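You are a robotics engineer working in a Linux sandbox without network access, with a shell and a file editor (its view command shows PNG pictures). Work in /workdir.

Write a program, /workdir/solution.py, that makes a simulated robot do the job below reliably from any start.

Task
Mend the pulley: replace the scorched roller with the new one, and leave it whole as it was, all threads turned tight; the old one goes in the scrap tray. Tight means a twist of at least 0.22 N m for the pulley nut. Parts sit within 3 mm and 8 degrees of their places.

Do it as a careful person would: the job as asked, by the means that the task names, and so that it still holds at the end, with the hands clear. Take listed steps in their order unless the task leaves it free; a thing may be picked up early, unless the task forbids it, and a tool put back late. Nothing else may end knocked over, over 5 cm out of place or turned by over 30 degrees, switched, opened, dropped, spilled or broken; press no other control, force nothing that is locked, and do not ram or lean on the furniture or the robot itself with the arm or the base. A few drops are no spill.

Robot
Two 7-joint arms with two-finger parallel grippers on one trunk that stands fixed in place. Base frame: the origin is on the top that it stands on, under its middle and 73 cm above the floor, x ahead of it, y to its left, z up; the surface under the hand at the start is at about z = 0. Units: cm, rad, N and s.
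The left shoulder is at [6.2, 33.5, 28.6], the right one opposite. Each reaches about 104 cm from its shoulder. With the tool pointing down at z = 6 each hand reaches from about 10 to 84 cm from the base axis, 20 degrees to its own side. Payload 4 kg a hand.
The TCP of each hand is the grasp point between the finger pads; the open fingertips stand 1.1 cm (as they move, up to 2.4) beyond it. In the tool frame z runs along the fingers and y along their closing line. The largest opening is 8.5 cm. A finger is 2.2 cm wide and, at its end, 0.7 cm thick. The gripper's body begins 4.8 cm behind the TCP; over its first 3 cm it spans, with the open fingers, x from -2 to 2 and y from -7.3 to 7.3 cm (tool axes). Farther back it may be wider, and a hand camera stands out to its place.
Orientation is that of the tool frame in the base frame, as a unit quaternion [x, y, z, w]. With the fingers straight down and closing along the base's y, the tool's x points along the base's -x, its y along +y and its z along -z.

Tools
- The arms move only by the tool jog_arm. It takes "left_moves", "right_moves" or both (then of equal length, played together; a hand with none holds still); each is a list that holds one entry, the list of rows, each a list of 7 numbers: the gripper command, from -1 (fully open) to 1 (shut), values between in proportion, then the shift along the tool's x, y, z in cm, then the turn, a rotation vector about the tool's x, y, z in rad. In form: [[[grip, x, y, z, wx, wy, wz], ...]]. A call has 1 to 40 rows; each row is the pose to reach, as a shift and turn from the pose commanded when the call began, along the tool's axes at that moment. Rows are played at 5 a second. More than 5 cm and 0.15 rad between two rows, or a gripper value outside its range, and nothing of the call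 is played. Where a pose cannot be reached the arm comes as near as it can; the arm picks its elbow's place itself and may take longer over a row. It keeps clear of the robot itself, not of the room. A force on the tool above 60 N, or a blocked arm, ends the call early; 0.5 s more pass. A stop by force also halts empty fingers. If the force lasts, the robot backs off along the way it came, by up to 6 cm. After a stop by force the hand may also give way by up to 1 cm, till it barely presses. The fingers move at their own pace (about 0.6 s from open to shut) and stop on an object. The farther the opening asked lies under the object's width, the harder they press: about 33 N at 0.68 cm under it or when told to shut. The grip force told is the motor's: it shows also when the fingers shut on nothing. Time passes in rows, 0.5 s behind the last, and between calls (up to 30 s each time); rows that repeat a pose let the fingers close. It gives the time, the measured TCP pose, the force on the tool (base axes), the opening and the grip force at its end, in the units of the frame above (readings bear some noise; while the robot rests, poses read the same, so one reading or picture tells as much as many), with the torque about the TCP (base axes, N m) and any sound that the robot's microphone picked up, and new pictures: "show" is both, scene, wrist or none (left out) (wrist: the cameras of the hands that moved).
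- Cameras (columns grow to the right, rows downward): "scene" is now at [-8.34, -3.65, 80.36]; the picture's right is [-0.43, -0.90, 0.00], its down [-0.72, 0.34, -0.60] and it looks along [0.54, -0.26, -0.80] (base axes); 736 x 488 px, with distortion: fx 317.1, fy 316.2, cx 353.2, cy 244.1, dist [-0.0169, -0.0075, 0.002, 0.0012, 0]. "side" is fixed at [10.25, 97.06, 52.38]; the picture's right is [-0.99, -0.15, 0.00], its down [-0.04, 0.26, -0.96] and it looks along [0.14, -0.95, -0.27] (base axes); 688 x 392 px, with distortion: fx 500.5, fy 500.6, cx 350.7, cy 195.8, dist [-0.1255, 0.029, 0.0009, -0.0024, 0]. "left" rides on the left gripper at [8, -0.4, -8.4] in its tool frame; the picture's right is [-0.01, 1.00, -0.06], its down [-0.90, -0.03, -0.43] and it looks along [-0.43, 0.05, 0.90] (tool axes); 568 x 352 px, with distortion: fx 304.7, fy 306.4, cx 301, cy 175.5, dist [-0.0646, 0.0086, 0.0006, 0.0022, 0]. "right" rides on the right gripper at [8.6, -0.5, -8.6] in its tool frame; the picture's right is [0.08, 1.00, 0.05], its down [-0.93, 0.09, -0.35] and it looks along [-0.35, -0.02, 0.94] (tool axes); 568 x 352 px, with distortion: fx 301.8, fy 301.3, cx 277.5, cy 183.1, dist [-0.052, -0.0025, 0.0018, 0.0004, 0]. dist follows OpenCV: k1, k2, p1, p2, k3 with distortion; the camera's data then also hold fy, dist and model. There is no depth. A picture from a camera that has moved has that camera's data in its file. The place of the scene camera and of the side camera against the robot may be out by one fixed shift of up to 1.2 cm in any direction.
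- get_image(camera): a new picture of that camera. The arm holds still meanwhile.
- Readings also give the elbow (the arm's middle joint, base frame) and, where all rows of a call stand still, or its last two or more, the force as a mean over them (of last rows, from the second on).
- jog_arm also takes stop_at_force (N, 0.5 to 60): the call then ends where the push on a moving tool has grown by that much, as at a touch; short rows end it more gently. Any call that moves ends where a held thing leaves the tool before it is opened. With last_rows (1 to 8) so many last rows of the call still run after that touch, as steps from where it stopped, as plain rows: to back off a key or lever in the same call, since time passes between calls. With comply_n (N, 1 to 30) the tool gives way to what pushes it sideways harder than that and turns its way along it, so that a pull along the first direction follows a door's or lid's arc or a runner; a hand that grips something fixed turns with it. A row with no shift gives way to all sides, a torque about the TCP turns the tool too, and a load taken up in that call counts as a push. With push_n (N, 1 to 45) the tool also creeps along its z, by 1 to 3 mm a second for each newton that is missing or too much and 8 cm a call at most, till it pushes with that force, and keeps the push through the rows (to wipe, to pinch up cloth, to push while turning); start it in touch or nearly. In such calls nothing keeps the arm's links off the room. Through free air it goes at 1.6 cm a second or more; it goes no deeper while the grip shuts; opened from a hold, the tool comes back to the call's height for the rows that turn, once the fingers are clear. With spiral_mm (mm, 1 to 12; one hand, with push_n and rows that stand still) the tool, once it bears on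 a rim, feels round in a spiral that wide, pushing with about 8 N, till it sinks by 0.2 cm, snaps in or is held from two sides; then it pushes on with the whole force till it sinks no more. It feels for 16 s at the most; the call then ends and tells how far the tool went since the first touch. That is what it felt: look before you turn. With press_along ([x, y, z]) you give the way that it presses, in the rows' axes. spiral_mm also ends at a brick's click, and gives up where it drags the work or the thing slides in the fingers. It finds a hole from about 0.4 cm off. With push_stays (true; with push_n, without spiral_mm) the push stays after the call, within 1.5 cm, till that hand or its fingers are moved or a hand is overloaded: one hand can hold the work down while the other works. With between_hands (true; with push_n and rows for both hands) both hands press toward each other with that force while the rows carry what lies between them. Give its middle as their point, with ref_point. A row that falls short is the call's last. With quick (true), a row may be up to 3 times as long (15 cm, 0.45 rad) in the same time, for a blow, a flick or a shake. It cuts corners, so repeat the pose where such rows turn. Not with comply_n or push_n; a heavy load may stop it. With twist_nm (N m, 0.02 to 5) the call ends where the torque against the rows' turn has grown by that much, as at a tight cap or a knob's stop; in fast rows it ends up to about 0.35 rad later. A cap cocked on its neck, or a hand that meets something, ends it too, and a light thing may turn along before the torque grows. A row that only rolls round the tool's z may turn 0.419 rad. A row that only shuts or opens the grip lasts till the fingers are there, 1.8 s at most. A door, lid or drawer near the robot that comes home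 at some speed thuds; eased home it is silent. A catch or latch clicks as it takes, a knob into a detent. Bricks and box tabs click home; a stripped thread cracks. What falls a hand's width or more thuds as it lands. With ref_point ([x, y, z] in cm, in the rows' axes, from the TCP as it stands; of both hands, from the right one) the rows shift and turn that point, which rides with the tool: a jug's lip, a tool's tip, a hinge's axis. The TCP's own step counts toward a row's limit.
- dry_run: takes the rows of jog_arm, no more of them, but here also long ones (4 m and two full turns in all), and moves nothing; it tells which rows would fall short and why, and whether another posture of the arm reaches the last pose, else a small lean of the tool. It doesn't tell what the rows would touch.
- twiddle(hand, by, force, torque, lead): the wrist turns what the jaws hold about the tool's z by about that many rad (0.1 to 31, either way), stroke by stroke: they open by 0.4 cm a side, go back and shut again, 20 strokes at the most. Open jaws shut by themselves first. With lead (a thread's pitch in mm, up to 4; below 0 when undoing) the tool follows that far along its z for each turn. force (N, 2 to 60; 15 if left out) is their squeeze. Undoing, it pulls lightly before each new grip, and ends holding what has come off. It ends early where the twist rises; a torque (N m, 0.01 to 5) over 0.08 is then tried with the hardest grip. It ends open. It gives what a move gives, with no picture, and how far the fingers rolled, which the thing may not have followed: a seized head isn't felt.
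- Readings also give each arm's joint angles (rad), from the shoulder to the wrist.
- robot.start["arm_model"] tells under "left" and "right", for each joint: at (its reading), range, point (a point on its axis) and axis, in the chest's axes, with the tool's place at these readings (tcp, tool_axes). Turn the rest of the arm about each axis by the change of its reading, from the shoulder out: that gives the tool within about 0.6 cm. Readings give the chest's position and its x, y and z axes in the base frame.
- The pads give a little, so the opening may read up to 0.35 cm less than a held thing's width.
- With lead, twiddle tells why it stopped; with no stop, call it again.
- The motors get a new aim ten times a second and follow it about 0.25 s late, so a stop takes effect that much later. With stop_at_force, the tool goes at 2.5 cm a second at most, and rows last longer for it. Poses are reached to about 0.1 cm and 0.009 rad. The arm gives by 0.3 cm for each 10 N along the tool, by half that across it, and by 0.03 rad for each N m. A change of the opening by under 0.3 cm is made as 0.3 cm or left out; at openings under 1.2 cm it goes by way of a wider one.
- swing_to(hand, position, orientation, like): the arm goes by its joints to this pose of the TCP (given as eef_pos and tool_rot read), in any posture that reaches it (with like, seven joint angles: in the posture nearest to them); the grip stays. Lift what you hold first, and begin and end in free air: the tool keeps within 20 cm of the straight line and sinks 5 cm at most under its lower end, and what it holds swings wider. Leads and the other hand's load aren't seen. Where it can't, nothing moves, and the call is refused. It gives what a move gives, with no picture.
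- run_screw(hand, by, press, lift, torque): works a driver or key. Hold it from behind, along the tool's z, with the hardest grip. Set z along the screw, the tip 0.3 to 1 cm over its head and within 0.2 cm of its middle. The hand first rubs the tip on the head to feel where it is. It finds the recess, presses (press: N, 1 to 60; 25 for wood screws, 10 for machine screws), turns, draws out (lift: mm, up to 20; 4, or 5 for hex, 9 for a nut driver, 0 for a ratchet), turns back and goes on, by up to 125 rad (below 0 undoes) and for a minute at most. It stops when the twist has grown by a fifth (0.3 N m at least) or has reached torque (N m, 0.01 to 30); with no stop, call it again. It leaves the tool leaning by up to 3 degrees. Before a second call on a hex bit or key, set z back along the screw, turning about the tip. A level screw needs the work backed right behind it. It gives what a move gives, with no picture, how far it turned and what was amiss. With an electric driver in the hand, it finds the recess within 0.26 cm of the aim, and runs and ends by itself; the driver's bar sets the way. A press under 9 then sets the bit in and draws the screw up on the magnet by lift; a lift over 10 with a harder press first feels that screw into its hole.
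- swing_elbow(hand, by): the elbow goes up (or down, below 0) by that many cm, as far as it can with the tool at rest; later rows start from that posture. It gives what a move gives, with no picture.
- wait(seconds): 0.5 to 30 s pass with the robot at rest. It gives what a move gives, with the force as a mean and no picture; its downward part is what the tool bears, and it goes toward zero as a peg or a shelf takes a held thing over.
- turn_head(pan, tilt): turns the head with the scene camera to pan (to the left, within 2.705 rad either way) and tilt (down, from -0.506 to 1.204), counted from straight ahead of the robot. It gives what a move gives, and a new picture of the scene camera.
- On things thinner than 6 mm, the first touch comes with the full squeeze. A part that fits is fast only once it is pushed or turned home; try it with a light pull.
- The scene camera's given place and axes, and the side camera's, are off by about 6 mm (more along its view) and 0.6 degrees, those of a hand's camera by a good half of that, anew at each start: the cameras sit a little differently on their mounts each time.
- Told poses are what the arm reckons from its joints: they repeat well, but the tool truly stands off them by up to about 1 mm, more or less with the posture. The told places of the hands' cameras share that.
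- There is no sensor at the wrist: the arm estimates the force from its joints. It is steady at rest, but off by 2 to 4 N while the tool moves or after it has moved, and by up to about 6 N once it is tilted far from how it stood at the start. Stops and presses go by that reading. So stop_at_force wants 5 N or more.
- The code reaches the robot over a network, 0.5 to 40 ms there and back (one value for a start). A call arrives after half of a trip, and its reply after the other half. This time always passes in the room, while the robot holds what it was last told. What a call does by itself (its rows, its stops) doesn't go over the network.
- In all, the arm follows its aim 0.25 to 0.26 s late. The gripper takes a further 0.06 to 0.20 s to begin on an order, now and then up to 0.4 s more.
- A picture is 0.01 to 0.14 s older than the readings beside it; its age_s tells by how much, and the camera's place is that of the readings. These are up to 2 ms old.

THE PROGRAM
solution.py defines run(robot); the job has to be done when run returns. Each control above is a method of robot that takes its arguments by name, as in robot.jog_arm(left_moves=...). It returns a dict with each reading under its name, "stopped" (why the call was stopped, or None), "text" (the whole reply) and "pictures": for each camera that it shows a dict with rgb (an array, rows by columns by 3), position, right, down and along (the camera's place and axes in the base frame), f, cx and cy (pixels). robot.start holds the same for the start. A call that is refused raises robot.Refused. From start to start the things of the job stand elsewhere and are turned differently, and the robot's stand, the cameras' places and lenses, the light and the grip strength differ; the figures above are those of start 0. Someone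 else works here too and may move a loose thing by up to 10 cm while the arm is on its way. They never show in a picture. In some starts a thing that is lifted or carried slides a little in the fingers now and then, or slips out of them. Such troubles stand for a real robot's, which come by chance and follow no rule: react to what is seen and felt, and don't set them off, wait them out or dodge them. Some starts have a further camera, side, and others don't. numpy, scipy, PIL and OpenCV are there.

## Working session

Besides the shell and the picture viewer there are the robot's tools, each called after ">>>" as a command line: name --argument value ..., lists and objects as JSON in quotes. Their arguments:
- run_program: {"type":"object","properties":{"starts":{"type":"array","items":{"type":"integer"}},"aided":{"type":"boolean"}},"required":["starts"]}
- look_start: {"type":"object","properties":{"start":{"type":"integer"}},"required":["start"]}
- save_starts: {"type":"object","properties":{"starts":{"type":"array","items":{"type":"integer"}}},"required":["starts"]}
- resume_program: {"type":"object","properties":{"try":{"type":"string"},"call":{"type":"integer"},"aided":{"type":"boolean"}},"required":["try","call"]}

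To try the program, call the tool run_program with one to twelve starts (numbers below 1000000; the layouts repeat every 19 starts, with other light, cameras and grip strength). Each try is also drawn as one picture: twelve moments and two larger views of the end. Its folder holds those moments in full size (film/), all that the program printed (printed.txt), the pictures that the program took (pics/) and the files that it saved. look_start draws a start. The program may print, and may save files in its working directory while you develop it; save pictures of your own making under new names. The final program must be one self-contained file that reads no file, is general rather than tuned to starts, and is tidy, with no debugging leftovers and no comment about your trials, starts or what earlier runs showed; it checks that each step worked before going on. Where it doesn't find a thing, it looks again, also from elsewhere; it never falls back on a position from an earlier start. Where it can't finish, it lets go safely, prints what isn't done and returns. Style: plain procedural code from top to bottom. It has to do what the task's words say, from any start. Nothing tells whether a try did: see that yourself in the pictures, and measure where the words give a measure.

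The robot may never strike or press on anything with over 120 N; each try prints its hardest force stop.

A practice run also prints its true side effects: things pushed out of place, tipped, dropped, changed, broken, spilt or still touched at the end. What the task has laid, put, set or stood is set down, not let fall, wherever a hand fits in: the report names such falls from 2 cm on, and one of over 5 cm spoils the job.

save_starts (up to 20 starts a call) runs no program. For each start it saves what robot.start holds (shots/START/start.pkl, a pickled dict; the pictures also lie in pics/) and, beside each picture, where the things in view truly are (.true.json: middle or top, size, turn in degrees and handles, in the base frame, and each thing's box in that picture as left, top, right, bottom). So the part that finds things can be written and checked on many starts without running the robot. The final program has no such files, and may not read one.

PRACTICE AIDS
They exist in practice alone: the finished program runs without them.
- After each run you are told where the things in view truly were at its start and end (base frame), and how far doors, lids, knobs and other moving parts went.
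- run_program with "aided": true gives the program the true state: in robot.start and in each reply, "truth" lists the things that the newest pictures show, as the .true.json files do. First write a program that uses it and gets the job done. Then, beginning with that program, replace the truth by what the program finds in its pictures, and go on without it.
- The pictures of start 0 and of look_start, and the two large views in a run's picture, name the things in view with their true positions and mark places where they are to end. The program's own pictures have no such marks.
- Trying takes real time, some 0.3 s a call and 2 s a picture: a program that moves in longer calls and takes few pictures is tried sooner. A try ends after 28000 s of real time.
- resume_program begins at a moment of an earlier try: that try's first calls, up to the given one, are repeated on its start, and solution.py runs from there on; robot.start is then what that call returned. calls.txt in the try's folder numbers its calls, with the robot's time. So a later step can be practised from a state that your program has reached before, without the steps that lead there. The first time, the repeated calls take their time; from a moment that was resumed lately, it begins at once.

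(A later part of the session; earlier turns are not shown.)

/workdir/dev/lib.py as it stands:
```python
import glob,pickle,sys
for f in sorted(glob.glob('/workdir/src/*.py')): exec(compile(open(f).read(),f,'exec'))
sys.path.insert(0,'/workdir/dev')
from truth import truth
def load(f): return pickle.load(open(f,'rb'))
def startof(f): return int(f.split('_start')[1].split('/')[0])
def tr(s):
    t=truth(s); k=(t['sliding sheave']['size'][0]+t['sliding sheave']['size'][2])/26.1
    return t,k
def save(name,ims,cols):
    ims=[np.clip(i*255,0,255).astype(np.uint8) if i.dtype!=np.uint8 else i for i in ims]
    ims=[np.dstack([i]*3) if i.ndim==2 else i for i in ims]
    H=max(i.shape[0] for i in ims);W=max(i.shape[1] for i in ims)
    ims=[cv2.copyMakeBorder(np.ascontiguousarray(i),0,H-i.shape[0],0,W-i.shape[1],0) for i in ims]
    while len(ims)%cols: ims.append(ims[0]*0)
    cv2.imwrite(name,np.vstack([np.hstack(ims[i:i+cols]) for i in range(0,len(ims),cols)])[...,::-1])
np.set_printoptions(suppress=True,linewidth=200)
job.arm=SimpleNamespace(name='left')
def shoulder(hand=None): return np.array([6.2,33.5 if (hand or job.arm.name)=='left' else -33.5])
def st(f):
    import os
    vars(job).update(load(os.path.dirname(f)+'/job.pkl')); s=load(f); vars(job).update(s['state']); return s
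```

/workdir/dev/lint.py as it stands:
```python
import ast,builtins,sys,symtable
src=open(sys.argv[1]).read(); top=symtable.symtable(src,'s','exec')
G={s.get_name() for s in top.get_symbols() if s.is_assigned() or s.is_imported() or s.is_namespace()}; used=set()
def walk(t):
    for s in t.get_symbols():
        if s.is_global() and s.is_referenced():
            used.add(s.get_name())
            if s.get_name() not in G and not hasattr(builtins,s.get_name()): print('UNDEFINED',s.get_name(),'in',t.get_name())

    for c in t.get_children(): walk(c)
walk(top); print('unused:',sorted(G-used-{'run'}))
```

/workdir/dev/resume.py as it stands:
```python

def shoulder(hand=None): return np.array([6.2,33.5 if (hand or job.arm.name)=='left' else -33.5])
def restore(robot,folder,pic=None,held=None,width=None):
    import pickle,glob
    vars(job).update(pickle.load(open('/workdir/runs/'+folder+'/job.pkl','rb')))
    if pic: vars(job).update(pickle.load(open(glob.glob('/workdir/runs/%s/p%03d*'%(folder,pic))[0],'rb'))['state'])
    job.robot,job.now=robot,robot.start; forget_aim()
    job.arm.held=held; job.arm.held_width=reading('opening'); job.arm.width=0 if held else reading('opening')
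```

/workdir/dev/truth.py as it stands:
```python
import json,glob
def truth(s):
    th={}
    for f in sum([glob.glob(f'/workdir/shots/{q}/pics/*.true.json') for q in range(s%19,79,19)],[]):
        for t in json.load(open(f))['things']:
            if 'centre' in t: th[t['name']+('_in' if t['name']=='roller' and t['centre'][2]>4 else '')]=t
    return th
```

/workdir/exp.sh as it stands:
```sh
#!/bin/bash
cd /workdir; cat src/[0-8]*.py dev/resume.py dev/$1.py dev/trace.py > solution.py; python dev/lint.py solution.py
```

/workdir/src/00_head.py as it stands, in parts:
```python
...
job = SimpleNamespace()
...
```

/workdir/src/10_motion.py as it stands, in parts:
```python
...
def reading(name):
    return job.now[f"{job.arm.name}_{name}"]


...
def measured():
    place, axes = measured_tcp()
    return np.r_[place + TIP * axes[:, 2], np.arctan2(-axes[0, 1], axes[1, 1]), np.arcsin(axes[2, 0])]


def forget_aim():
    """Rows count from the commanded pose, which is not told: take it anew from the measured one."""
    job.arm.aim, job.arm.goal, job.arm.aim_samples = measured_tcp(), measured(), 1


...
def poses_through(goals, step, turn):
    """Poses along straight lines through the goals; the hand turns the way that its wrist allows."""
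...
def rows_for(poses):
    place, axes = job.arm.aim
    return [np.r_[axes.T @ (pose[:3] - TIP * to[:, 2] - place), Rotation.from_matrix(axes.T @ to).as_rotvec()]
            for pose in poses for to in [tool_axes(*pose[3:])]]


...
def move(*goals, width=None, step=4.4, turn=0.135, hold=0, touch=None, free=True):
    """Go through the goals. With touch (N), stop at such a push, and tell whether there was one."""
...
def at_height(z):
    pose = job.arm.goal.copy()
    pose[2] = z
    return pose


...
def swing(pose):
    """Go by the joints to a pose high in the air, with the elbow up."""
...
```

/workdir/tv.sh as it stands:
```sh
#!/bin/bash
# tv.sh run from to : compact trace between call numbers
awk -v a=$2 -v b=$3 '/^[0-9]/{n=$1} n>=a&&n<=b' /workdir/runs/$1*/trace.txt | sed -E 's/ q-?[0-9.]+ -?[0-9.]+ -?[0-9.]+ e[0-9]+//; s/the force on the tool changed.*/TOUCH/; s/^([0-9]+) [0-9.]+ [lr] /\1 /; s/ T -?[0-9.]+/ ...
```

>>> run_program --starts '[6,7,8,9,10,11,13,14]' --aided true

```text
start 6: the program ran to its end; ended at 549 s after 381 calls; force stops 0; side effects: none; picture: runs/024_start6/film.png
truly, at the start (base frame, cm): roller middle [22.6, -8.2, 6.3], turned -114.0 degrees; roller middle [26.2, -7.8, 6.3], turned -54.0 degrees; roller middle [32.7, -14.2, 2.0], turned 5.0 degrees; ramp plate middle [24.0, -4.9, 8.3], turned -114.0 degrees; starter dog middle [24.1, -4.9, 10.5], turned -114.0 degrees; bronze spacer middle [24.1, -4.9, 9.6], turned -114.0 degrees; pulley nut middle [24.1, -4.9, 12.0], turned -114.0 degrees; scrap tray top [23.1, -26.1, 1.4], turned 140.0 degrees; degreaser spray middle [36.0, -52.7, 13.2], turned -45.0 degrees; pulley leaflet middle [47.9, -10.2, 12.2], turned -101.0 degrees; sliding sheave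 middle [24.1, -4.9, 7.0], turned -114.0 degrees
truly, at the end (base frame, cm): roller middle [22.7, -8.4, 6.3], turned -114.0 degrees; roller middle [26.3, -8.0, 6.3], turned -54.0 degrees; roller middle [27.7, -4.7, 6.3], turned 6.0 degrees; ramp plate middle [24.2, -5.1, 8.3], turned -114.0 degrees; starter dog middle [24.2, -5.1, 10.5], turned -115.0 degrees; bronze spacer middle [24.2, -5.1, 9.6], turned -114.0 degrees; thrust washer middle [24.2, -5.1, 11.2], turned -115.0 degrees; pulley nut middle [24.2, -5.1, 12.0], turned 108.0 degrees; scorched roller middle [23.3, -26.2, 2.4], turned -15.0 degrees; scrap tray top [23.2, -26.2, 1.4], turned 140.0 degrees; degreaser spray middle [36.0, -52.7, 13.2], turned -45.0 degrees; yellow t-shirt middle [35.1, 43.0, 3.3], its own corners (two of the hem, then the upper outer ends) [[27.3, 45.2, -0.1], [35.1, 45.3, -0.1], [34.6, 33.0, -0.2], [30.7, 51.4, 0.0]], the middle of its top edge [43.0, 35.9, -0.1], 17% lying open
The pulley is mended.
real 785 s, cpu 5

start 7: the program ran to its end; ended at 582 s after 395 calls; force stops 0; side effects: none; picture: runs/024_start7/film.png
truly, at the start (base frame, cm): roller middle [33.6, -4.0, 5.6], turned -96.0 degrees; roller middle [30.6, -16.4, 1.4], turned -25.0 degrees; roller middle [30.9, -1.9, 5.6], turned -156.0 degrees; ramp plate middle [34.0, -0.6, 7.5], turned -96.0 degrees; starter dog middle [34.0, -0.6, 9.7], turned -96.0 degrees; bronze spacer middle [34.0, -0.6, 8.8], turned -96.0 degrees; thrust washer middle [34.0, -0.6, 10.4], turned -96.0 degrees; pulley nut middle [34.0, -0.6, 11.2], turned 50.0 degrees; scrap tray top [38.9, -19.6, 0.8], turned -18.0 degrees; sliding sheave middle [34.0, -0.6, 6.2], turned -96.0 degrees; degreaser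 spray middle [32.1, -44.9, 12.8], turned -158.0 degrees; scrap tray middle [38.9, -19.6, 1.6], turned -18.0 degrees; pulley leaflet middle [59.3, -4.7, 11.6], turned -89.0 degrees; pulley board middle [33.4, -2.4, 0.0], turned -91.0 degrees; yellow t-shirt middle [35.6, 46.1, 2.8], its own corners (two of the hem, then the upper outer ends) [[27.6, 46.7, -0.6], [35.2, 48.3, -0.6], [37.1, 36.2, -0.6], [29.7, 53.5, -0.4]], the middle of its top edge [44.8, 40.6, -0.6], 17% lying open
truly, at the end (base frame, cm): roller middle [33.7, -4.0, 5.6], turned -96.0 degrees; roller middle [36.8, -2.7, 5.6], turned -38.0 degrees; roller middle [31.0, -2.0, 5.6], turned -156.0 degrees; ramp plate middle [34.0, -0.7, 7.5], turned -97.0 degrees; starter dog middle [34.1, -0.7, 9.7], turned -98.0 degrees; bronze spacer middle [34.1, -0.7, 8.8], turned -99.0 degrees; thrust washer middle [34.0, -0.6, 10.4], turned -99.0 degrees; pulley nut middle [34.1, -0.6, 11.2], turned 114.0 degrees; scorched roller middle [39.1, -19.8, 1.8], turned -45.0 degrees; scrap tray top [38.9, -19.6, 0.8], turned -18.0 degrees; degreaser spray middle [32.1, -44.9, 12.8], turned -158.0 degrees; yellow t-shirt middle [35.6, 46.1, 2.8], its own corners (two of the hem, then the upper outer ends) [[27.6, 46.7, -0.6], [35.2, 48.3, -0.6], [37.1, 36.2, -0.6], [29.7, 53.5, -0.4]], the middle of its top edge [44.8, 40.6, -0.6], 17% lying open
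The pulley is mended.
real 800 s, cpu 5

start 8: the program ran to its end; ended at 211 s after 140 calls; force stops 0; side effects: va spacer is still touched; picture: runs/024_start8/film.png
truly, at the start (base frame, cm): roller middle [21.3, -4.9, 6.2], turned -107.0 degrees; roller middle [15.6, -12.7, 1.6], turned -86.0 degrees; ramp plate middle [22.3, -1.2, 8.3], turned -107.0 degrees; starter dog middle [22.4, -1.2, 10.6], turned -107.0 degrees; bronze spacer middle [22.4, -1.3, 9.6], turned -107.0 degrees; thrust washer middle [22.4, -1.2, 11.3], turned -107.0 degrees; pulley nut middle [22.4, -1.3, 12.4], turned -115.0 degrees; scrap tray top [25.2, -20.7, 0.9], turned 49.0 degrees; degreaser spray middle [36.6, -42.9, 12.8], turned 61.0 degrees; pulley leaflet middle [47.3, -1.8, 12.2], turned -95.0 degrees; scrap tray middle [25.2, -20.7, 1.7], turned 49.0 degrees; sliding sheave middle [22.4, -1.3, 6.9], turned -107.0 degrees; fork oil bottle middle [46.5, 37.5, 10.2], turned 97.0 degrees
truly, at the end (base frame, cm): roller middle [21.3, -4.9, 6.2], turned -107.0 degrees; roller middle [15.5, -12.7, 1.6], turned -86.0 degrees; ramp plate middle [22.3, -1.2, 8.3], turned -107.0 degrees; starter dog middle [33.1, 28.8, -0.2], turned -57.0 degrees; bronze spacer middle [21.8, -33.7, 16.2], turned -117.0 degrees; thrust washer middle [14.0, 8.5, 0.8], turned -87.0 degrees; pulley nut middle [19.4, 11.3, 1.2], turned 120.0 degrees; scrap tray top [25.2, -20.7, 0.9], turned 49.0 degrees; degreaser spray middle [36.6, -42.9, 12.8], turned 61.0 degrees; scrap tray middle [25.2, -20.7, 1.7], turned 49.0 degrees; sliding sheave middle [22.4, -1.2, 6.9], turned -107.0 degrees; pulley board middle [21.5, 0.5, 0.1], turned -95.0 degrees; pulley leaflet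 middle [47.3, -1.8, 12.2], turned -95.0 degrees
Trouble while trying to take the spacer off: a pose is out of reach.
Trouble while trying to take the spacer off: a pose is out of reach.
Trouble while trying to take the spacer off: a pose is out of reach.
Trouble while trying to take the spacer off: a pose is out of reach.
The pulley is not mended. Not done: take the spacer off, and all that follows.
Trouble while trying to take the hand away: a pose is out of reach.
Trouble while trying to take the hand away: a pose is out of reach.
Trouble while trying to take the hand away: a pose is out of reach.
Trouble while trying to take the hand away: a pose is out of reach.
Not done: take the hand away.
real 294 s, cpu 4

start 9: the program ran to its end; ended at 567 s after 407 calls; force stops 0; side effects: none; picture: runs/024_start9/film.png
truly, at the start (base frame, cm): roller middle [30.8, -9.0, 2.1], turned -32.0 degrees; roller middle [36.2, 7.4, 6.3], turned 76.0 degrees; roller middle [32.8, 6.5, 6.3], turned 136.0 degrees; ramp plate middle [35.3, 4.1, 8.3], turned -104.0 degrees; starter dog middle [35.3, 4.1, 10.5], turned -104.0 degrees; bronze spacer middle [35.3, 4.1, 9.5], turned -104.0 degrees; thrust washer middle [35.3, 4.1, 11.2], turned -104.0 degrees; pulley nut middle [35.3, 4.1, 12.1], turned -136.0 degrees; scrap tray top [38.9, -15.0, 1.5], turned 67.0 degrees; scrap tray middle [38.9, -15.0, 2.2], turned 67.0 degrees; sliding sheave middle [35.3, 4.1, 7.0], turned -104.0 degrees; pulley leaflet middle [60.0, -3.5, 12.3], turned -98.0 degrees; degreaser spray middle [30.5, -40.0, 13.4], turned 13.0 degrees; pulley board middle [34.7, 2.5, 0.6], turned -100.0 degrees; yellow t-shirt middle [44.7, 50.0, 3.4], its own corners (two of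 the hem, then the upper outer ends) [[36.9, 51.9, 0.1], [44.7, 52.3, 0.0], [44.6, 40.0, 0.0], [40.1, 58.3, 0.2]], the middle of its top edge [52.8, 43.2, 0.1], 17% lying open
truly, at the end (base frame, cm): roller middle [37.9, 1.5, 6.3], turned -44.0 degrees; roller middle [36.2, 7.3, 6.3], turned 76.0 degrees; roller middle [32.9, 6.4, 6.3], turned 136.0 degrees; ramp plate middle [35.4, 4.1, 8.3], turned -105.0 degrees; starter dog middle [35.4, 4.0, 10.5], turned -105.0 degrees; bronze spacer middle [35.4, 4.0, 9.5], turned -105.0 degrees; thrust washer middle [35.4, 4.0, 11.1], turned -105.0 degrees; pulley nut middle [35.4, 4.0, 12.0], turned 155.0 degrees; scorched roller middle [38.9, -15.1, 2.4], turned -90.0 degrees; scrap tray top [38.9, -15.0, 1.5], turned 67.0 degrees; degreaser spray middle [30.5, -40.0, 13.4], turned 13.0 degrees; yellow t-shirt middle [44.7, 50.0, 3.4], its own corners (two of the hem, then the upper outer ends) [[36.9, 51.9, 0.1], [44.7, 52.3, 0.0], [44.6, 40.0, 0.0], [40.1, 58.3, 0.2]], the middle of its top edge [52.8, 43.2, 0.1], 17% lying open
Trouble while trying to seat the new roller: the new roller is not in its seat.
Trouble while trying to seat the new roller: the fingers did not close on the new roller.
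The pulley is mended.
real 776 s, cpu 5

start 10: the program ran to its end; ended at 587 s after 390 calls; force stops 0; side effects: none; picture: runs/024_start10/film.png
truly, at the start (base frame, cm): roller middle [29.1, -3.5, 6.7], turned -86.0 degrees; roller middle [27.1, -14.4, 1.9], turned 21.0 degrees; roller middle [25.6, -1.8, 6.7], turned -146.0 degrees; ramp plate middle [28.8, 0.4, 8.8], turned -86.0 degrees; starter dog middle [28.8, 0.4, 11.3], turned -86.0 degrees; bronze spacer middle [28.8, 0.4, 10.2], turned -86.0 degrees; thrust washer middle [28.8, 0.4, 12.0], turned -86.0 degrees; pulley nut middle [28.8, 0.4, 13.1], turned 104.0 degrees; scrap tray top [36.7, -18.6, 1.2], turned -88.0 degrees; pulley leaflet middle [52.9, 5.3, 12.4], turned -81.0 degrees; workshop manual middle [45.8, 41.4, 12.2], turned -155.0 degrees; sliding sheave middle [28.8, 0.4, 7.4], turned -86.0 degrees; scrap tray middle [36.7, -18.6, 2.0], turned -88.0 degrees; pulley board middle [27.4, 1.3, 0.4], turned -81.0 degrees
truly, at the end (base frame, cm): roller middle [29.2, -3.6, 6.7], turned -86.0 degrees; roller middle [25.4, 2.1, 6.7], turned -26.0 degrees; roller middle [25.6, -1.9, 6.7], turned -146.0 degrees; ramp plate middle [28.8, 0.4, 8.8], turned -86.0 degrees; starter dog middle [28.9, 0.3, 11.3], turned -87.0 degrees; bronze spacer middle [28.9, 0.4, 10.2], turned -19.0 degrees; thrust washer middle [28.8, 0.4, 12.0], turned -86.0 degrees; pulley nut middle [28.9, 0.4, 12.9], turned 142.0 degrees; scorched roller middle [36.8, -18.6, 2.3], turned 135.0 degrees; scrap tray top [36.8, -18.6, 1.2], turned -88.0 degrees; workshop manual middle [45.8, 41.4, 12.2], turned -155.0 degrees; yellow t-shirt middle [21.2, 49.5, 3.2], its own corners (two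 of the hem, then the upper outer ends) [[13.2, 48.7, -0.2], [20.4, 51.7, -0.2], [24.4, 40.0, -0.2], [14.1, 55.8, 0.0]], the middle of its top edge [31.2, 45.7, -0.2], 17% lying open
Trouble while trying to put the spacer on: the spacer slipped out of the fingers.
The pulley is mended.
real 778 s, cpu 6

start 11: the program ran to its end; ended at 601 s after 395 calls; force stops 0; side effects: none; picture: runs/024_start11/film.png
truly, at the start (base frame, cm): roller middle [27.5, -15.7, 1.8], turned 167.0 degrees; roller middle [35.1, 5.5, 6.4], turned 79.0 degrees; roller middle [31.6, 4.3, 6.4], turned 139.0 degrees; ramp plate middle [34.3, 1.9, 8.5], turned -101.0 degrees; starter dog middle [34.3, 1.9, 10.8], turned -101.0 degrees; bronze spacer middle [34.3, 1.9, 9.8], turned -101.0 degrees; thrust washer middle [34.3, 1.9, 11.5], turned -101.0 degrees; pulley nut middle [34.3, 1.9, 12.4], turned -101.0 degrees; scrap tray top [35.2, -14.3, 1.2], turned 94.0 degrees; brake cleaner can middle [35.0, -32.1, 9.9], turned -17.0 degrees; pulley leaflet middle [57.3, -6.2, 12.4], turned -106.0 degrees; scrap tray middle [35.2, -14.3, 1.9], turned 94.0 degrees; sliding sheave middle [34.3, 1.9, 7.1], turned -101.0 degrees; pulley board middle [33.9, 2.5, 0.4], turned -104.0 degrees
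truly, at the end (base frame, cm): roller middle [37.2, -0.6, 6.4], turned 139.0 degrees; roller middle [35.1, 5.4, 6.4], turned 79.0 degrees; roller middle [31.6, 4.3, 6.4], turned 139.0 degrees; ramp plate middle [34.4, 1.9, 8.5], turned -101.0 degrees; starter dog middle [34.5, 1.9, 10.8], turned -98.0 degrees; bronze spacer middle [34.4, 1.9, 9.8], turned -101.0 degrees; thrust washer middle [34.4, 1.9, 11.5], turned -102.0 degrees; pulley nut middle [34.4, 1.8, 12.4], turned 49.0 degrees; scorched roller middle [35.3, -14.6, 2.2], turned -45.0 degrees; scrap tray top [35.2, -14.4, 1.2], turned 94.0 degrees; brake cleaner can middle [35.0, -32.1, 9.9], turned -17.0 degrees; yellow t-shirt middle [46.8, 49.2, 3.2], its own corners (two of the hem, then the upper outer ends) [[39.1, 51.6, -0.2], [46.9, 51.6, -0.2], [46.1, 39.3, -0.3], [42.7, 57.8, -0.1]], the middle of its top edge [54.5, 41.9, -0.2], 17% lying open
The pulley is mended.
real 861 s, cpu 5

start 13: the program ran to its end; ended at 564 s after 380 calls; force stops 0; side effects: none; picture: runs/024_start13/film.png
truly, at the start (base frame, cm): roller middle [34.9, 9.6, 6.3], turned -79.0 degrees; roller middle [32.4, -2.0, 1.8], turned 15.0 degrees; roller middle [31.4, 10.8, 6.3], turned -139.0 degrees; ramp plate middle [34.2, 13.2, 8.4], turned -79.0 degrees; starter dog middle [34.2, 13.2, 10.7], turned -79.0 degrees; bronze spacer middle [34.2, 13.2, 9.7], turned -79.0 degrees; thrust washer middle [34.2, 13.2, 11.4], turned -79.0 degrees; pulley nut middle [34.2, 13.2, 12.5], turned -49.0 degrees; scrap tray top [41.6, -2.0, 1.1], turned 156.0 degrees; welding rod box middle [40.6, -22.5, 8.3], turned 89.0 degrees; sliding sheave middle [34.2, 13.2, 7.0], turned -79.0 degrees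; pulley leaflet middle [59.1, 14.5, 12.3], turned -83.0 degrees; scrap tray middle [41.6, -2.0, 1.9], turned 156.0 degrees; pulley board middle [33.3, 12.7, 0.3], turned -83.0 degrees
truly, at the end (base frame, cm): roller middle [35.0, 9.5, 6.3], turned -79.0 degrees; roller middle [30.9, 14.3, 6.3], turned -19.0 degrees; roller middle [31.5, 10.6, 6.3], turned -139.0 degrees; ramp plate middle [34.3, 13.1, 8.4], turned -80.0 degrees; starter dog middle [34.4, 13.1, 10.7], turned -81.0 degrees; bronze spacer middle [34.4, 13.1, 9.7], turned -80.0 degrees; thrust washer middle [34.4, 13.1, 11.4], turned -81.0 degrees; pulley nut middle [34.3, 13.1, 12.3], turned -124.0 degrees; scorched roller middle [41.6, -2.1, 2.2], turned 105.0 degrees; scrap tray top [41.7, -2.1, 1.1], turned 156.0 degrees; yellow t-shirt middle [28.4, 61.0, 3.1], its own corners (two of the hem, then the upper outer ends) [[20.4, 60.4, -0.3], [27.6, 63.2, -0.3], [31.3, 51.4, -0.3], [21.5, 67.4, -0.1]], the middle of its top edge [38.2, 56.9, -0.3], 17% lying open
The pulley is mended.
real 780 s, cpu 5

start 14: the program ran to its end; ended at 331 s after 214 calls; force stops 0; side effects: none; picture: runs/024_start14/film.png
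truly, at the start (base frame, cm): roller middle [37.5, 8.0, 6.5], turned -92.0 degrees; roller middle [28.8, -8.3, 2.0], turned -175.0 degrees; ramp plate middle [37.5, 11.5, 8.5], turned -92.0 degrees; starter dog middle [37.6, 11.5, 10.8], turned -92.0 degrees; bronze spacer middle [37.6, 11.5, 9.8], turned -92.0 degrees; thrust washer middle [37.6, 11.5, 11.5], turned -92.0 degrees; pulley nut middle [37.6, 11.5, 12.4], turned -92.0 degrees; scorched roller middle [34.4, 9.9, 6.5], turned -152.0 degrees; scrap tray top [42.5, -3.3, 1.4], turned 85.0 degrees; scrap tray middle [42.5, -3.3, 2.2], turned 85.0 degrees; fork oil bottle middle [41.1, -31.3, 10.7], turned -168.0 degrees; sliding sheave middle [37.6, 11.5, 7.2], turned -92.0 degrees; pulley leaflet middle [62.5, 8.1, 12.7], turned -97.0 degrees; welding rod box middle [57.2, -25.2, 8.6], turned -136.0 degrees; pulley board middle [37.5, 13.1, 0.6], turned -95.0 degrees; yellow t-shirt middle [43.2, 61.3, 3.4], its own corners (two of the hem, then the upper outer ends) [[35.2, 62.5, 0.0], [42.9, 63.6, 0.0], [44.0, 51.3, -0.1], [37.8, 69.1, 0.1]], the middle of its top edge [51.9, 55.2, 0.0], 17% lying open
truly, at the end (base frame, cm): roller middle [37.4, 7.9, 6.5], turned -92.0 degrees; roller middle [34.3, 9.8, 6.5], turned -152.0 degrees; ramp plate middle [37.6, 11.6, 8.5], turned 148.0 degrees; starter dog middle [19.4, 9.8, 0.3], turned -118.0 degrees; bronze spacer middle [29.8, -14.5, 0.3], turned -118.0 degrees; thrust washer middle [44.9, 23.5, 1.3], turned -73.0 degrees; pulley nut middle [44.7, 29.8, 1.6], turned -75.0 degrees; scorched roller middle [42.6, -3.2, 2.4], turned -150.0 degrees; scrap tray top [42.5, -3.4, 1.4], turned 85.0 degrees; engine oil bottle middle [15.7, 57.2, 16.7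], turned -97.0 degrees; yellow t-shirt middle [43.2, 61.3, 3.4], its own corners (two of the hem, then the upper outer ends) [[35.2, 62.5, 0.0], [42.9, 63.6, 0.0], [44.0, 51.3, -0.1], [37.8, 69.1, 0.1]], the middle of its top edge [51.9, 55.2, 0.0], 17% lying open; fork oil bottle middle [41.1, -31.3, 10.7], turned -168.0 degrees
Trouble while trying to put the plate on: the fingers did not close on the plate.
Trouble while trying to put the spacer on: a pose is out of reach.
Trouble while trying to put the spacer on: a pose is out of reach.
Trouble while trying to put the spacer on: a pose is out of reach.
Trouble while trying to put the spacer on: a pose is out of reach.
The pulley is not mended. Not done: put the spacer on, and all that follows.
real 418 s, cpu 4
```

```bash
cd /workdir; for s in 8 14; do echo == $s; grep "# .*survey" runs/024_start$s/trace.txt; grep -n -m2 -B7 "TROUBLE" runs/024_start$s/trace.txt | cut -d- -f2- | cut -c1-330; done
```

```text
== 8
   # 12 survey [22.40 -1.22] 13.20 13.36 1.06 [0.21 -0.27 0.14] [29.40 14.28] [13.90 8.53] [19.40 11.28] [33.15 28.78] [21.65 -33.72] [19.40 -13.22]
121 199.4 l reach_down<grip_on_shaft [22.38 -1.26 9.30] 55.5 F -1.2 -2.0 1.2 T 0.14 w 3.58 0 q0.5 -0.3 1.4 e66  
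122 200.5 l jaws<grip [22.38 -1.25 9.30] 55.5 F -1.4 -2.1 1.2 T 0.16 w 2.5 24 q0.5 -0.3 1.4 e66  
123 202.4 l take_off<attempt [22.34 -1.25 15.82] 55.5 F -0.8 -1.5 -0.4 T -0.09 w 2.5 29 q0.5 -0.2 1.3 e68  
124 PIC p124_take_off_attempt.pkl
      TRUE starter dog [33.1, 28.8, -0.2] -57.0 0
      TRUE bronze spacer [22.4, -1.3, 16.2] -107.0 0
125 205.2 l travel<set_down [21.59 -33.77 15.93] 45.3 F -1.3 -2.3 1.5 T 0.02 w 2.5 30 q0.4 -0.3 1.1 e48  left hand out of reach, approached as far as the arm can: row 10 (row 10: the arm would meet the other arm; short by 3.5 cm and 0.0 rad)
152:   # 125 TROUBLE take the spacer off a pose is out of reach
126 PIC p126_attempt.pkl
      TRUE bronze spacer [21.6, -33.8, 16.3] -117.0 0
127 206.4 l travel<set_down [21.78 -33.71 15.83] 44.8 F -1.3 -2.0 1.0 T 0.08 w 2.5 29 q0.4 -0.3 1.1 e48  left hand out of reach, approached as far as the arm can: row 3 (row 3: the arm would meet the other arm; short by 3.5 cm and 0.0 rad)
156:   # 127 TROUBLE take the spacer off a pose is out of reach
== 14
   # 12 survey [37.60 11.58] 13.29 27.43 1.02 [0.13 0.20 -0.23] [33.85 28.33] [44.85 23.58] [44.60 29.83] [19.35 9.83] [29.85 -14.42] [23.85 -13.67]
   # 164 plate 0.47 [33.84 28.33 0.81 1.02] 46.59
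165 264.1 l travel<straddle [33.81 28.37 3.04] -164.9 F -0.9 -0.1 0.0 T -0.1 w 4.51 0 q0.7 -0.8 0.5 e64  
166 265.4 l feel_down<straddle [33.82 28.30 2.42] -165.1 F 0.1 0.3 0.6 T -0.12 w 4.51 0 q0.7 -0.9 0.5 e64 the force on the tool changed by as much as was as 
167 266.4 l feel_down<straddle [33.83 28.26 2.39] -165.1 F -0.6 0.5 5.6 T -0.14 w 4.51 0 q0.7 -0.9 0.5 e64  
168 267.1 l straddle<take_centred [33.82 28.28 2.71] -165.1 F -0.7 0.4 -0.8 T -0.17 w 4.51 0 q0.7 -0.9 0.5 e64  
169 268.2 l jaws<grip [33.82 28.28 2.70] -165.1 F -0.6 0.5 -0.8 T -0.17 w 2.83 0 q0.7 -0.9 0.5 e64  
170 269.2 l jaws<grip [33.82 28.28 2.70] -165.1 F -0.7 0.7 -0.6 T -0.17 w 3.91 0 q0.7 -0.9 0.5 e64  
214:   # 170 TROUBLE put the plate on the fingers did not close on the plate
-
      TRUE ramp plate [37.6, 11.5, 15.1] 148.0 0
201 319.1 l feel_down<put_on [37.54 11.56 8.26] 100.1 F -0.2 0.3 -2.4 T -0.15 w 3.43 30 q1.7 1.1 -0.2 e52 the force on the tool changed by as much as was as 
202 320.1 l feel_down<put_on [37.56 11.55 8.26] 100.1 F 0.0 0.8 2.9 T -0.17 w 3.43 30 q1.7 1.1 -0.2 e52  
   # 202 seated plate -0.04
203 320.8 l put_on<attempt [37.54 11.56 8.26] 100.1 F 0.0 0.3 -2.2 T -0.15 w 3.43 30 q1.7 1.1 -0.2 e52  
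204 321.7 l jaws<let_go [37.55 11.56 8.27] 100.1 F -0.1 0.3 0.1 T -0.15 w 4.61 0 q1.7 1.1 -0.2 e52  
205 323.8 l travel<look_down [33.73 -0.46 16.40] 85.0 F 1.0 0.3 -0.4 T -0.14 w 4.61 0 q1.6 0.9 -0.0 e56  left hand out of reach, approached as far as the arm can: row 7 (row 7: joint 1 at its end (1 is at the shoulder); short by 3.6 cm and 0.07 rad)
257:   # 205 TROUBLE put the spacer on a pose is out of reach
```

```bash
cd /workdir && for s in 9 10; do echo == $s; grep "TROUBLE" runs/024_start$s/trace.txt; done; n=$(grep -m1 TROUBLE runs/024_start9/trace.txt | awk '{print $2}'); ./tv.sh 024_start9 $((n-12)) $((n+16)); n=$(grep -m1 TROUBLE runs/024_start10/trace.txt | awk '{print $2}'); echo; ./tv.sh 024_start10 $((n-4)) $((n+14))
```

```text
== 9
   # 155 TROUBLE seat the new roller the new roller is not in its seat
   # 168 TROUBLE seat the new roller the fingers did not close on the new roller
== 10
   # 177 TROUBLE put the spacer on the spacer slipped out of the fingers
143 PIC p143_look_down_locate_roller.pkl
   # 143 new roller [0.56 [30.66 -8.98 2.19] False 1.04]
144 travel<go_near [30.68 -8.93 6.68] 149.7 F 0.3 1.0 1.3 w 2.55 0  
145 PIC p145_locate_roller_take_roller.pkl
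   # 145 new roller [0.69 [30.69 -8.97 2.19] False 0.97]
146 go_near<take_roller [30.68 -8.95 5.29] 145.4 F 0.4 -0.9 0.4 w 2.55 0  
147 reach_down<take_roller [30.67 -8.97 2.21] 145.6 F 0.7 0.4 1.6 w 2.55 0  
148 jaws<grip [30.66 -8.99 2.23] 145.4 F 0.9 0.5 1.6 w 1.47 20  
149 travel<seat_new_roller [37.83 1.65 8.84] 135.8 F 0.9 0.9 2.2 w 1.47 19  
150 feel_down<seat_new_roller [37.81 1.59 6.51] 135.8 F -0.4 -0.3 2.7 w 1.47 19 TOUCH
151 feel_down<seat_new_roller [37.82 1.57 6.51] 136.0 F -1.2 0.2 6.8 w 1.47 19  
   # 151 roller seated 0.09
152 seat_new_roller<attempt [37.83 1.58 6.57] 135.8 F 0.4 -0.2 1.1 w 1.47 19  
153 jaws<let_go [37.83 1.58 6.58] 135.8 F 0.4 -0.2 1.2 w 1.95 0  
154 travel<look_down [32.56 6.33 15.27] 135.1 F 2.4 0.1 1.9 w 1.95 0  
155 PIC p155_look_down_look_at_seats.pkl
   # 155 seats [0.09 0.00 0.06 0.21 0.38 0.14] [1.00 1.00 1.00 1.00 1.00 1.00]
   # 155 TROUBLE seat the new roller the new roller is not in its seat
156 PIC p156_attempt.pkl
157 travel<look_down [32.60 6.27 15.28] 135.1 F 2.0 -0.1 1.3 w 1.95 0  
158 PIC p158_look_down_look_at_seats.pkl
   # 158 seats [0.15 0.03 0.10 0.26 0.44 0.20] [1.00 1.00 1.00 1.00 0.99 1.00]
159 travel<look_down [35.09 3.82 21.30] 135.0 F -0.8 2.6 0.5 w 1.95 0  
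160 PIC p160_look_down_search.pkl
161 travel<look_down [35.15 3.75 15.22] 135.0 F 1.3 0.5 2.7 w 1.95 0  
162 PIC p162_look_down_locate_roller.pkl
   # 162 new roller [0.57 [37.84 1.50 7.32] False 0.69]
163 travel<go_near [37.76 1.45 11.78] 129.4 F 0.7 1.3 3.3 w 2.49 0  
164 PIC p164_locate_roller_take_roller.pkl
   # 164 new roller [0.52 [38.05 1.28 7.32] False 0.86]
165 go_near<take_roller [38.03 1.23 10.30] 139.3 F 0.5 0.6 2.8 w 2.49 0  
166 reach_down<take_roller [38.16 1.33 7.50] 139.3 F 1.0 -0.1 6.9 w 2.43 0  
167 jaws<grip [38.15 1.29 7.44] 139.1 F 0.9 0.4 4.4 w 0.57 3  
168 jaws<grip [38.02 1.27 7.30] 139.3 F 1.6 -0.3 1.2 w 1.89 0  
   # 168 TROUBLE seat the new roller the fingers did not close on the new roller
169 PIC p169_attempt.pkl
170 travel<look_down [32.49 6.29 15.31] 135.2 F 2.0 1.1 1.9 w 1.89 0  
171 PIC p171_look_down_look_at_seats.pkl
   # 171 seats [0.18 0.08 0.15 0.31 0.46 0.21] [0.99 1.00 1.00 1.00 0.94 0.98]

173 jaws<let_go [32.69 29.61 -0.25] -164.9 F 0.5 0.0 -0.1 w 3.69 0  
174 take_centred<put_on [32.69 29.64 -0.21] 104.9 F 0.6 0.9 1.0 w 3.69 0  
175 jaws<grip [32.68 29.64 -0.21] 104.9 F 0.6 0.9 1.2 w 2.55 25  
176 PIC p176_put_on_attempt.pkl
177 travel<put_on [32.68 29.53 16.86] 105.1 F 0.0 1.7 -0.2 w 2.09 0 the held thing left the tool; the commanded pose i 
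   # 177 TROUBLE put the spacer on the spacer slipped out of the fingers
178 PIC p178_attempt.pkl
      TRUE bronze spacer [38.4, 34.7, 0.2] -25.0 179
179 travel<grip_on_shaft [28.77 0.35 14.76] 64.9 F 0.9 0.1 2.3 w 3.69 0  
180 reach_down<grip_on_shaft [28.88 0.41 9.86] 65.0 F 2.9 0.9 1.8 w 3.69 0  
181 jaws<grip [28.87 0.41 9.86] 65.0 F 3.0 0.9 1.8 w 2.2 0  
182 jaws<grip [28.87 0.41 9.86] 65.0 F 2.9 0.9 1.8 w 3.0 0  
183 travel<look_down [33.82 31.59 22.60] 120.1 F 0.9 0.8 0.3 w 3.0 0  
184 PIC p184_look_down_search.pkl
185 travel<look_down [36.15 32.72 16.63] -150.1 F -0.2 -0.5 1.4 w 3.0 0  
186 PIC p186_look_down_locate_part.pkl
   # 186 spacer 0.89 [38.42 34.58 -0.34]
187 travel<straddle [38.40 34.57 1.15] 60.0 F 0.9 1.1 0.2 w 3.69 0  
188 feel_down<straddle [38.45 34.61 -0.42] 60.0 F 1.2 1.0 1.9 w 3.69 0 TOUCH
189 feel_down<straddle [38.45 34.61 -0.43] 60.0 F 0.0 0.9 9.1 w 3.72 1  
190 straddle<bring_back [38.49 34.60 -0.21] 60.0 F 1.1 1.2 0.4 w 3.69 0  
191 jaws<grip [38.49 34.60 -0.22] 60.0 F 1.1 1.1 0.5 w 2.55 32  
```

```bash
cd /workdir && ./tv.sh 024_start14 171 200 | grep -E "TRUE|#|travel|take_c"; grep -E "^(17[5-9]|18[0-9]|19[0-9]) " runs/024_start14/trace.txt | grep -oE "^[0-9]+|q-?[0-9.]+ -?[0-9.]+ -?[0-9.]+ e[0-9]+" | tr '\n' ' '; cat > dev/show.py <<'E'
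exec(open('/workdir/dev/lib.py').read())
ims=[]
for a in sys.argv[2:]:
    r,ns=a.split(':')
    for n in ns.split(','):
        im=load(glob.glob('/workdir/runs/%s/p%03d*'%(r,int(n)))[0])['rgb'].copy(); cv2.putText(im,r+':'+n,(4,14),0,0.5,(255,255,255),1); ims.append(im)
save('/workdir/v/a.png',ims,int(sys.argv[1]))
E
python dev/show.py 2 024_start14:164,171 024_start9:155,171
```

```text
      TRUE ramp plate [35.8, 26.0, 1.8] -73.0 0
172 travel<look_down [32.91 25.72 16.52] -120.2 F 0.6 1.0 -0.4 w 3.91 0  
   # 173 plate 0.00 [31.89 29.64 1.87 1.01] 106.97
174 travel<look_down [34.61 25.44 22.53] -120.2 F 1.0 0.1 -1.2 w 3.91 0  
176 travel<look_down [34.84 23.45 16.44] -120.1 F 0.5 0.7 0.2 w 3.91 0  
   # 177 plate 0.47 [35.84 26.04 0.83 1.02] 47.33
178 travel<straddle [35.79 26.03 3.04] -119.9 F 1.4 0.3 0.4 w 4.51 0  
183 travel<set_down [33.85 28.41 3.09] -120.0 F -0.1 -0.2 -3.5 w 3.43 30  
188 travel<look_down [32.99 25.71 16.49] -119.7 F 0.6 0.1 -0.5 w 4.49 0  
      TRUE ramp plate [33.8, 28.2, 1.8] -73.0 0
   # 189 plate 0.47 [33.85 28.32 0.83 1.02] 47.30
190 travel<straddle [33.82 28.33 2.97] 150.0 F 1.0 -0.1 0.5 w 4.49 0  
193 straddle<take_centred [33.88 28.30 1.60] 150.1 F 0.6 -0.2 -0.8 w 4.49 0  
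196 take_centred<put_on [33.87 28.32 1.57] -120.2 F 0.2 -0.7 -0.2 w 4.61 0  
199 travel<put_on [37.54 11.46 14.79] 100.1 F 0.0 0.2 -2.2 w 3.43 30  
      TRUE ramp plate [37.6, 11.5, 15.1] 148.0 0
175 176 q1.5 -0.3 -1.1 e66 177 178 q0.9 -0.9 -0.3 e62 179 q0.8 -1.0 -0.2 e62 180 q0.8 -1.0 -0.2 e62 181 q0.8 -1.0 -0.2 e62 182 q0.8 -1.0 -0.2 e62 183 q0.8 -0.9 -0.2 e64 184 q0.8 -1.0 -0.1 e63 185 q0.8 -1.0 -0.1 e63 186 q0.8 -1.0 -0.1 e63 187 q0.8 -1.0 -0.1 e63 188 q1.6 -0.2 -1.1 e67 189 190 q2.3 1.0 -0.6 e63 191 q2.4 1.1 -0.7 e62 192 q2.4 1.1 -0.7 e62 193 q2.4 1.1 -0.7 e63 194 q2.4 1.1 -0.7 e63 195 q2.4 1.1 -0.7 e63 196 q2.5 1.0 -2.2 e64 197 q2.5 1.0 -2.2 e64 198 199 q1.6 0.9 -0.2 e55 
```

View /workdir/v/a.png

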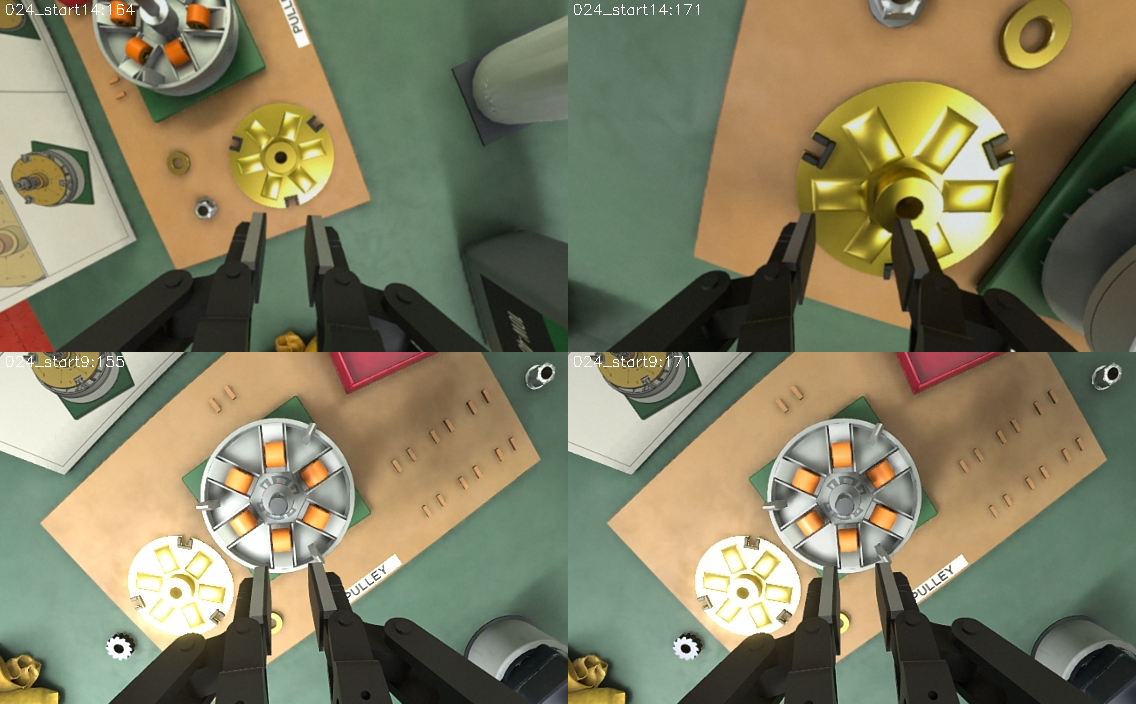

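```bash
cd /workdir && python - <<'E'
import pickle
s=pickle.load(open('shots/14/start.pkl','rb'))
print(s['arm_model']['left']['range'])
E
cat > dev/x2.py <<'E'
def run(robot):
    restore(robot,'024_start14',200)
    P=lambda: print(reading('joint angles'),reading('elbow'),job.now['time'])
    P()
    def dry(goal):
        rows=[np.r_[0,r].tolist() for r in rows_for(poses_through([at_height(16.4),goal],4.4,0.135))]
        r=robot.dry_run(left_moves=[rows]); print({k:v for k,v in r.items() if k!='truth'})
    dry([29.8,-14,16.4,1.3]); dry([37,11,20,1.7])
    move(at_height(16.4)); P()
    job.now=robot.swing_elbow(hand='left',by=30); P(); print(job.now['text'][-300:], measured())
    forget_aim()
    dry([29.8,-14,16.4,1.3])
    move([33.8,28.3,16.4,1.7]); P()
    move([33.8,28.3,16.4,-2.1]); P()
    job.now=robot.swing_elbow(hand='left',by=30); P(); print(job.now['text'][-300:], measured())
    forget_aim()
    move([33.8,28.3,16.4,2.6]); P()
    job.now=robot.swing_elbow(hand='left',by=30); P(); print(job.now['text'][-300:], measured())
    forget_aim()
    swing(np.r_[37,11,20,2.0,0]); P(); print(job.now['text'][-300:], measured())
E
./exp.sh x2
```

```text
[[-3.05433, 3.05433], [-2.19911, 2.19911], [-3.05433, 3.05433], [0.03491, 2.53073], [-3.05433, 3.05433], [-2.04204, 2.04204], [-3.05433, 3.05433]]
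unused: ['_N', 'put_on', 'refine_scale', 'scrap_old_roller', 'seat_new_roller', 'start_nut', 'survey', 'take_off', 'tighten_nut']
```

>>> resume_program --try "runs/024_start14" --call 204 --aided true

```text
start 14: the program ran to its end; ended at 342 s after 11 calls; force stops 0; side effects: none; picture: runs/025_start14/film.png
truly, at the start (base frame, cm): roller middle [37.5, 8.0, 6.5], turned -92.0 degrees; roller middle [28.8, -8.3, 2.0], turned -175.0 degrees; ramp plate middle [37.5, 11.5, 8.5], turned -92.0 degrees; starter dog middle [37.6, 11.5, 10.8], turned -92.0 degrees; bronze spacer middle [37.6, 11.5, 9.8], turned -92.0 degrees; thrust washer middle [37.6, 11.5, 11.5], turned -92.0 degrees; pulley nut middle [37.6, 11.5, 12.4], turned -92.0 degrees; scorched roller middle [34.4, 9.9, 6.5], turned -152.0 degrees; scrap tray top [42.5, -3.3, 1.4], turned 85.0 degrees; scrap tray middle [42.5, -3.3, 2.2], turned 85.0 degrees; fork oil bottle middle [41.1, -31.3, 10.7], turned -168.0 degrees; sliding sheave middle [37.6, 11.5, 7.2], turned -92.0 degrees; pulley leaflet middle [62.5, 8.1, 12.7], turned -97.0 degrees; welding rod box middle [57.2, -25.2, 8.6], turned -136.0 degrees; pulley board middle [37.5, 13.1, 0.6], turned -95.0 degrees; yellow t-shirt middle [43.2, 61.3, 3.4], its own corners (two of the hem, then the upper outer ends) [[35.2, 62.5, 0.0], [42.9, 63.6, 0.0], [44.0, 51.3, -0.1], [37.8, 69.1, 0.1]], the middle of its top edge [51.9, 55.2, 0.0], 17% lying open
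truly, at the end (base frame, cm): roller middle [37.4, 7.9, 6.5], turned -92.0 degrees; roller middle [34.3, 9.8, 6.5], turned -152.0 degrees; ramp plate middle [37.6, 11.6, 8.5], turned 148.0 degrees; starter dog middle [19.4, 9.8, 0.3], turned -118.0 degrees; bronze spacer middle [29.8, -14.5, 0.3], turned -118.0 degrees; thrust washer middle [44.9, 23.5, 1.3], turned -73.0 degrees; pulley nut middle [44.7, 29.8, 1.6], turned -75.0 degrees; scorched roller middle [42.6, -3.2, 2.4], turned -150.0 degrees; scrap tray top [42.5, -3.4, 1.4], turned 85.0 degrees; sliding sheave middle [37.6, 11.5, 7.2], turned -92.0 degrees; pulley board middle [37.5, 13.1, 0.6], turned -95.0 degrees; scrap tray middle [42.5, -3.4, 2.2], turned 85.0 degrees; pulley leaflet middle [62.5, 8.1, 12.7], turned -97.0 degrees; fork oil bottle middle [41.1, -31.3, 10.7], turned -168.0 degrees; welding rod box middle [57.2, -25.2, 8.6], turned -136.0 degrees
[2.964, -0.471, 2.138, 1.92, 0.469, 1.009, 0.358] [24.59, 34.81, 66.29] 324.7
ue: [0.11, 0.04, 0.02]
right_opening: 8.52
right_grasp_force: 0.0
right_joint angles: [-0.112, 0.054, 0.586, 1.501, -0.031, 1.595, 2.506]
right_elbow: [8.6, -33.9, 70.6]
chest position: [-0.01, 0.01, 28.6]
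chest axes: [[1.0, 0.0, 0.0], [0.0, 1.0, 0.0], [0.0, 0.0, 1.0]]
head pan, tilt: [-0.033, 1.04] [ 3.75963507e+01  1.15330545e+01  1.64600048e+01  1.74776481e+00
 -1.53330448e-03]
{'stopped': None, 'text': 'left hand would fall short: row 4, 5, 6, 7, 8 (row 4: joint 1 at its end (1 is at the shoulder); short by 3.2 cm and 0.07 rad; another posture of the arm reaches the last pose)', 'left hand would fall short': 'row 4, 5, 6, 7, 8 (row 4: joint 1 at its end (1 is at the shoulder); short by 3.2 cm and 0.07 rad; another posture of the arm reaches the last pose)', 'pictures': {}}
[2.173, -0.229, 1.892, 2.215, 0.288, 0.869, 0.986] [12.2, 39.6, 69.69] 326.2
[2.56, -0.126, 2.409, 2.204, 0.108, 0.846, -1.26] [10.9, 34.31, 70.4] 330.6
[2.56, -0.126, 2.409, 2.204, 0.108, 0.846, -1.262] [10.9, 34.31, 70.4] 331.4
e: [0.04, 0.03, -0.01]
right_opening: 8.52
right_grasp_force: 0.0
right_joint angles: [-0.112, 0.056, 0.586, 1.501, -0.031, 1.595, 2.506]
right_elbow: [8.6, -33.9, 70.6]
chest position: [-0.01, 0.01, 28.6]
chest axes: [[1.0, 0.0, 0.0], [0.0, 1.0, 0.0], [0.0, 0.0, 1.0]]
head pan, tilt: [-0.033, 1.04] [ 3.38323712e+01  2.83358718e+01  1.62900048e+01 -2.09883362e+00
 -9.96305034e-04]
[2.353, -0.157, 2.145, 2.204, 0.178, 0.862, 0.223] [11.28, 36.21, 70.19] 334.3
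[2.353, -0.157, 2.147, 2.203, 0.178, 0.862, 0.22] [11.28, 36.21, 70.19] 335.2
ue: [0.08, 0.0, -0.01]
right_opening: 8.52
right_grasp_force: 0.0
right_joint angles: [-0.112, 0.056, 0.586, 1.501, -0.031, 1.595, 2.506]
right_elbow: [8.6, -33.9, 70.6]
chest position: [-0.01, 0.01, 28.6]
chest axes: [[1.0, 0.0, 0.0], [0.0, 1.0, 0.0], [0.0, 0.0, 1.0]]
head pan, tilt: [-0.033, 1.04] [ 3.38079438e+01  2.83104428e+01  1.64800238e+01  2.60311973e+00
 -2.99183393e-03]
[0.372, 0.283, -0.314, 1.829, 0.106, 1.045, 0.417] [16.98, 29.32, 69.0] 342.1
ue: [0.04, 0.0, -0.01]
right_opening: 8.52
right_grasp_force: 0.1
right_joint angles: [-0.112, 0.056, 0.586, 1.501, -0.031, 1.595, 2.506]
right_elbow: [8.6, -33.9, 70.6]
chest position: [-0.01, 0.01, 28.6]
chest axes: [[1.0, 0.0, 0.0], [0.0, 1.0, 0.0], [0.0, 0.0, 1.0]]
head pan, tilt: [-0.033, 1.04] [ 3.70277257e+01  1.09820098e+01  1.99900428e+01  1.99830865e+00
 -3.24609984e-03]
real 13 s, cpu 1
```

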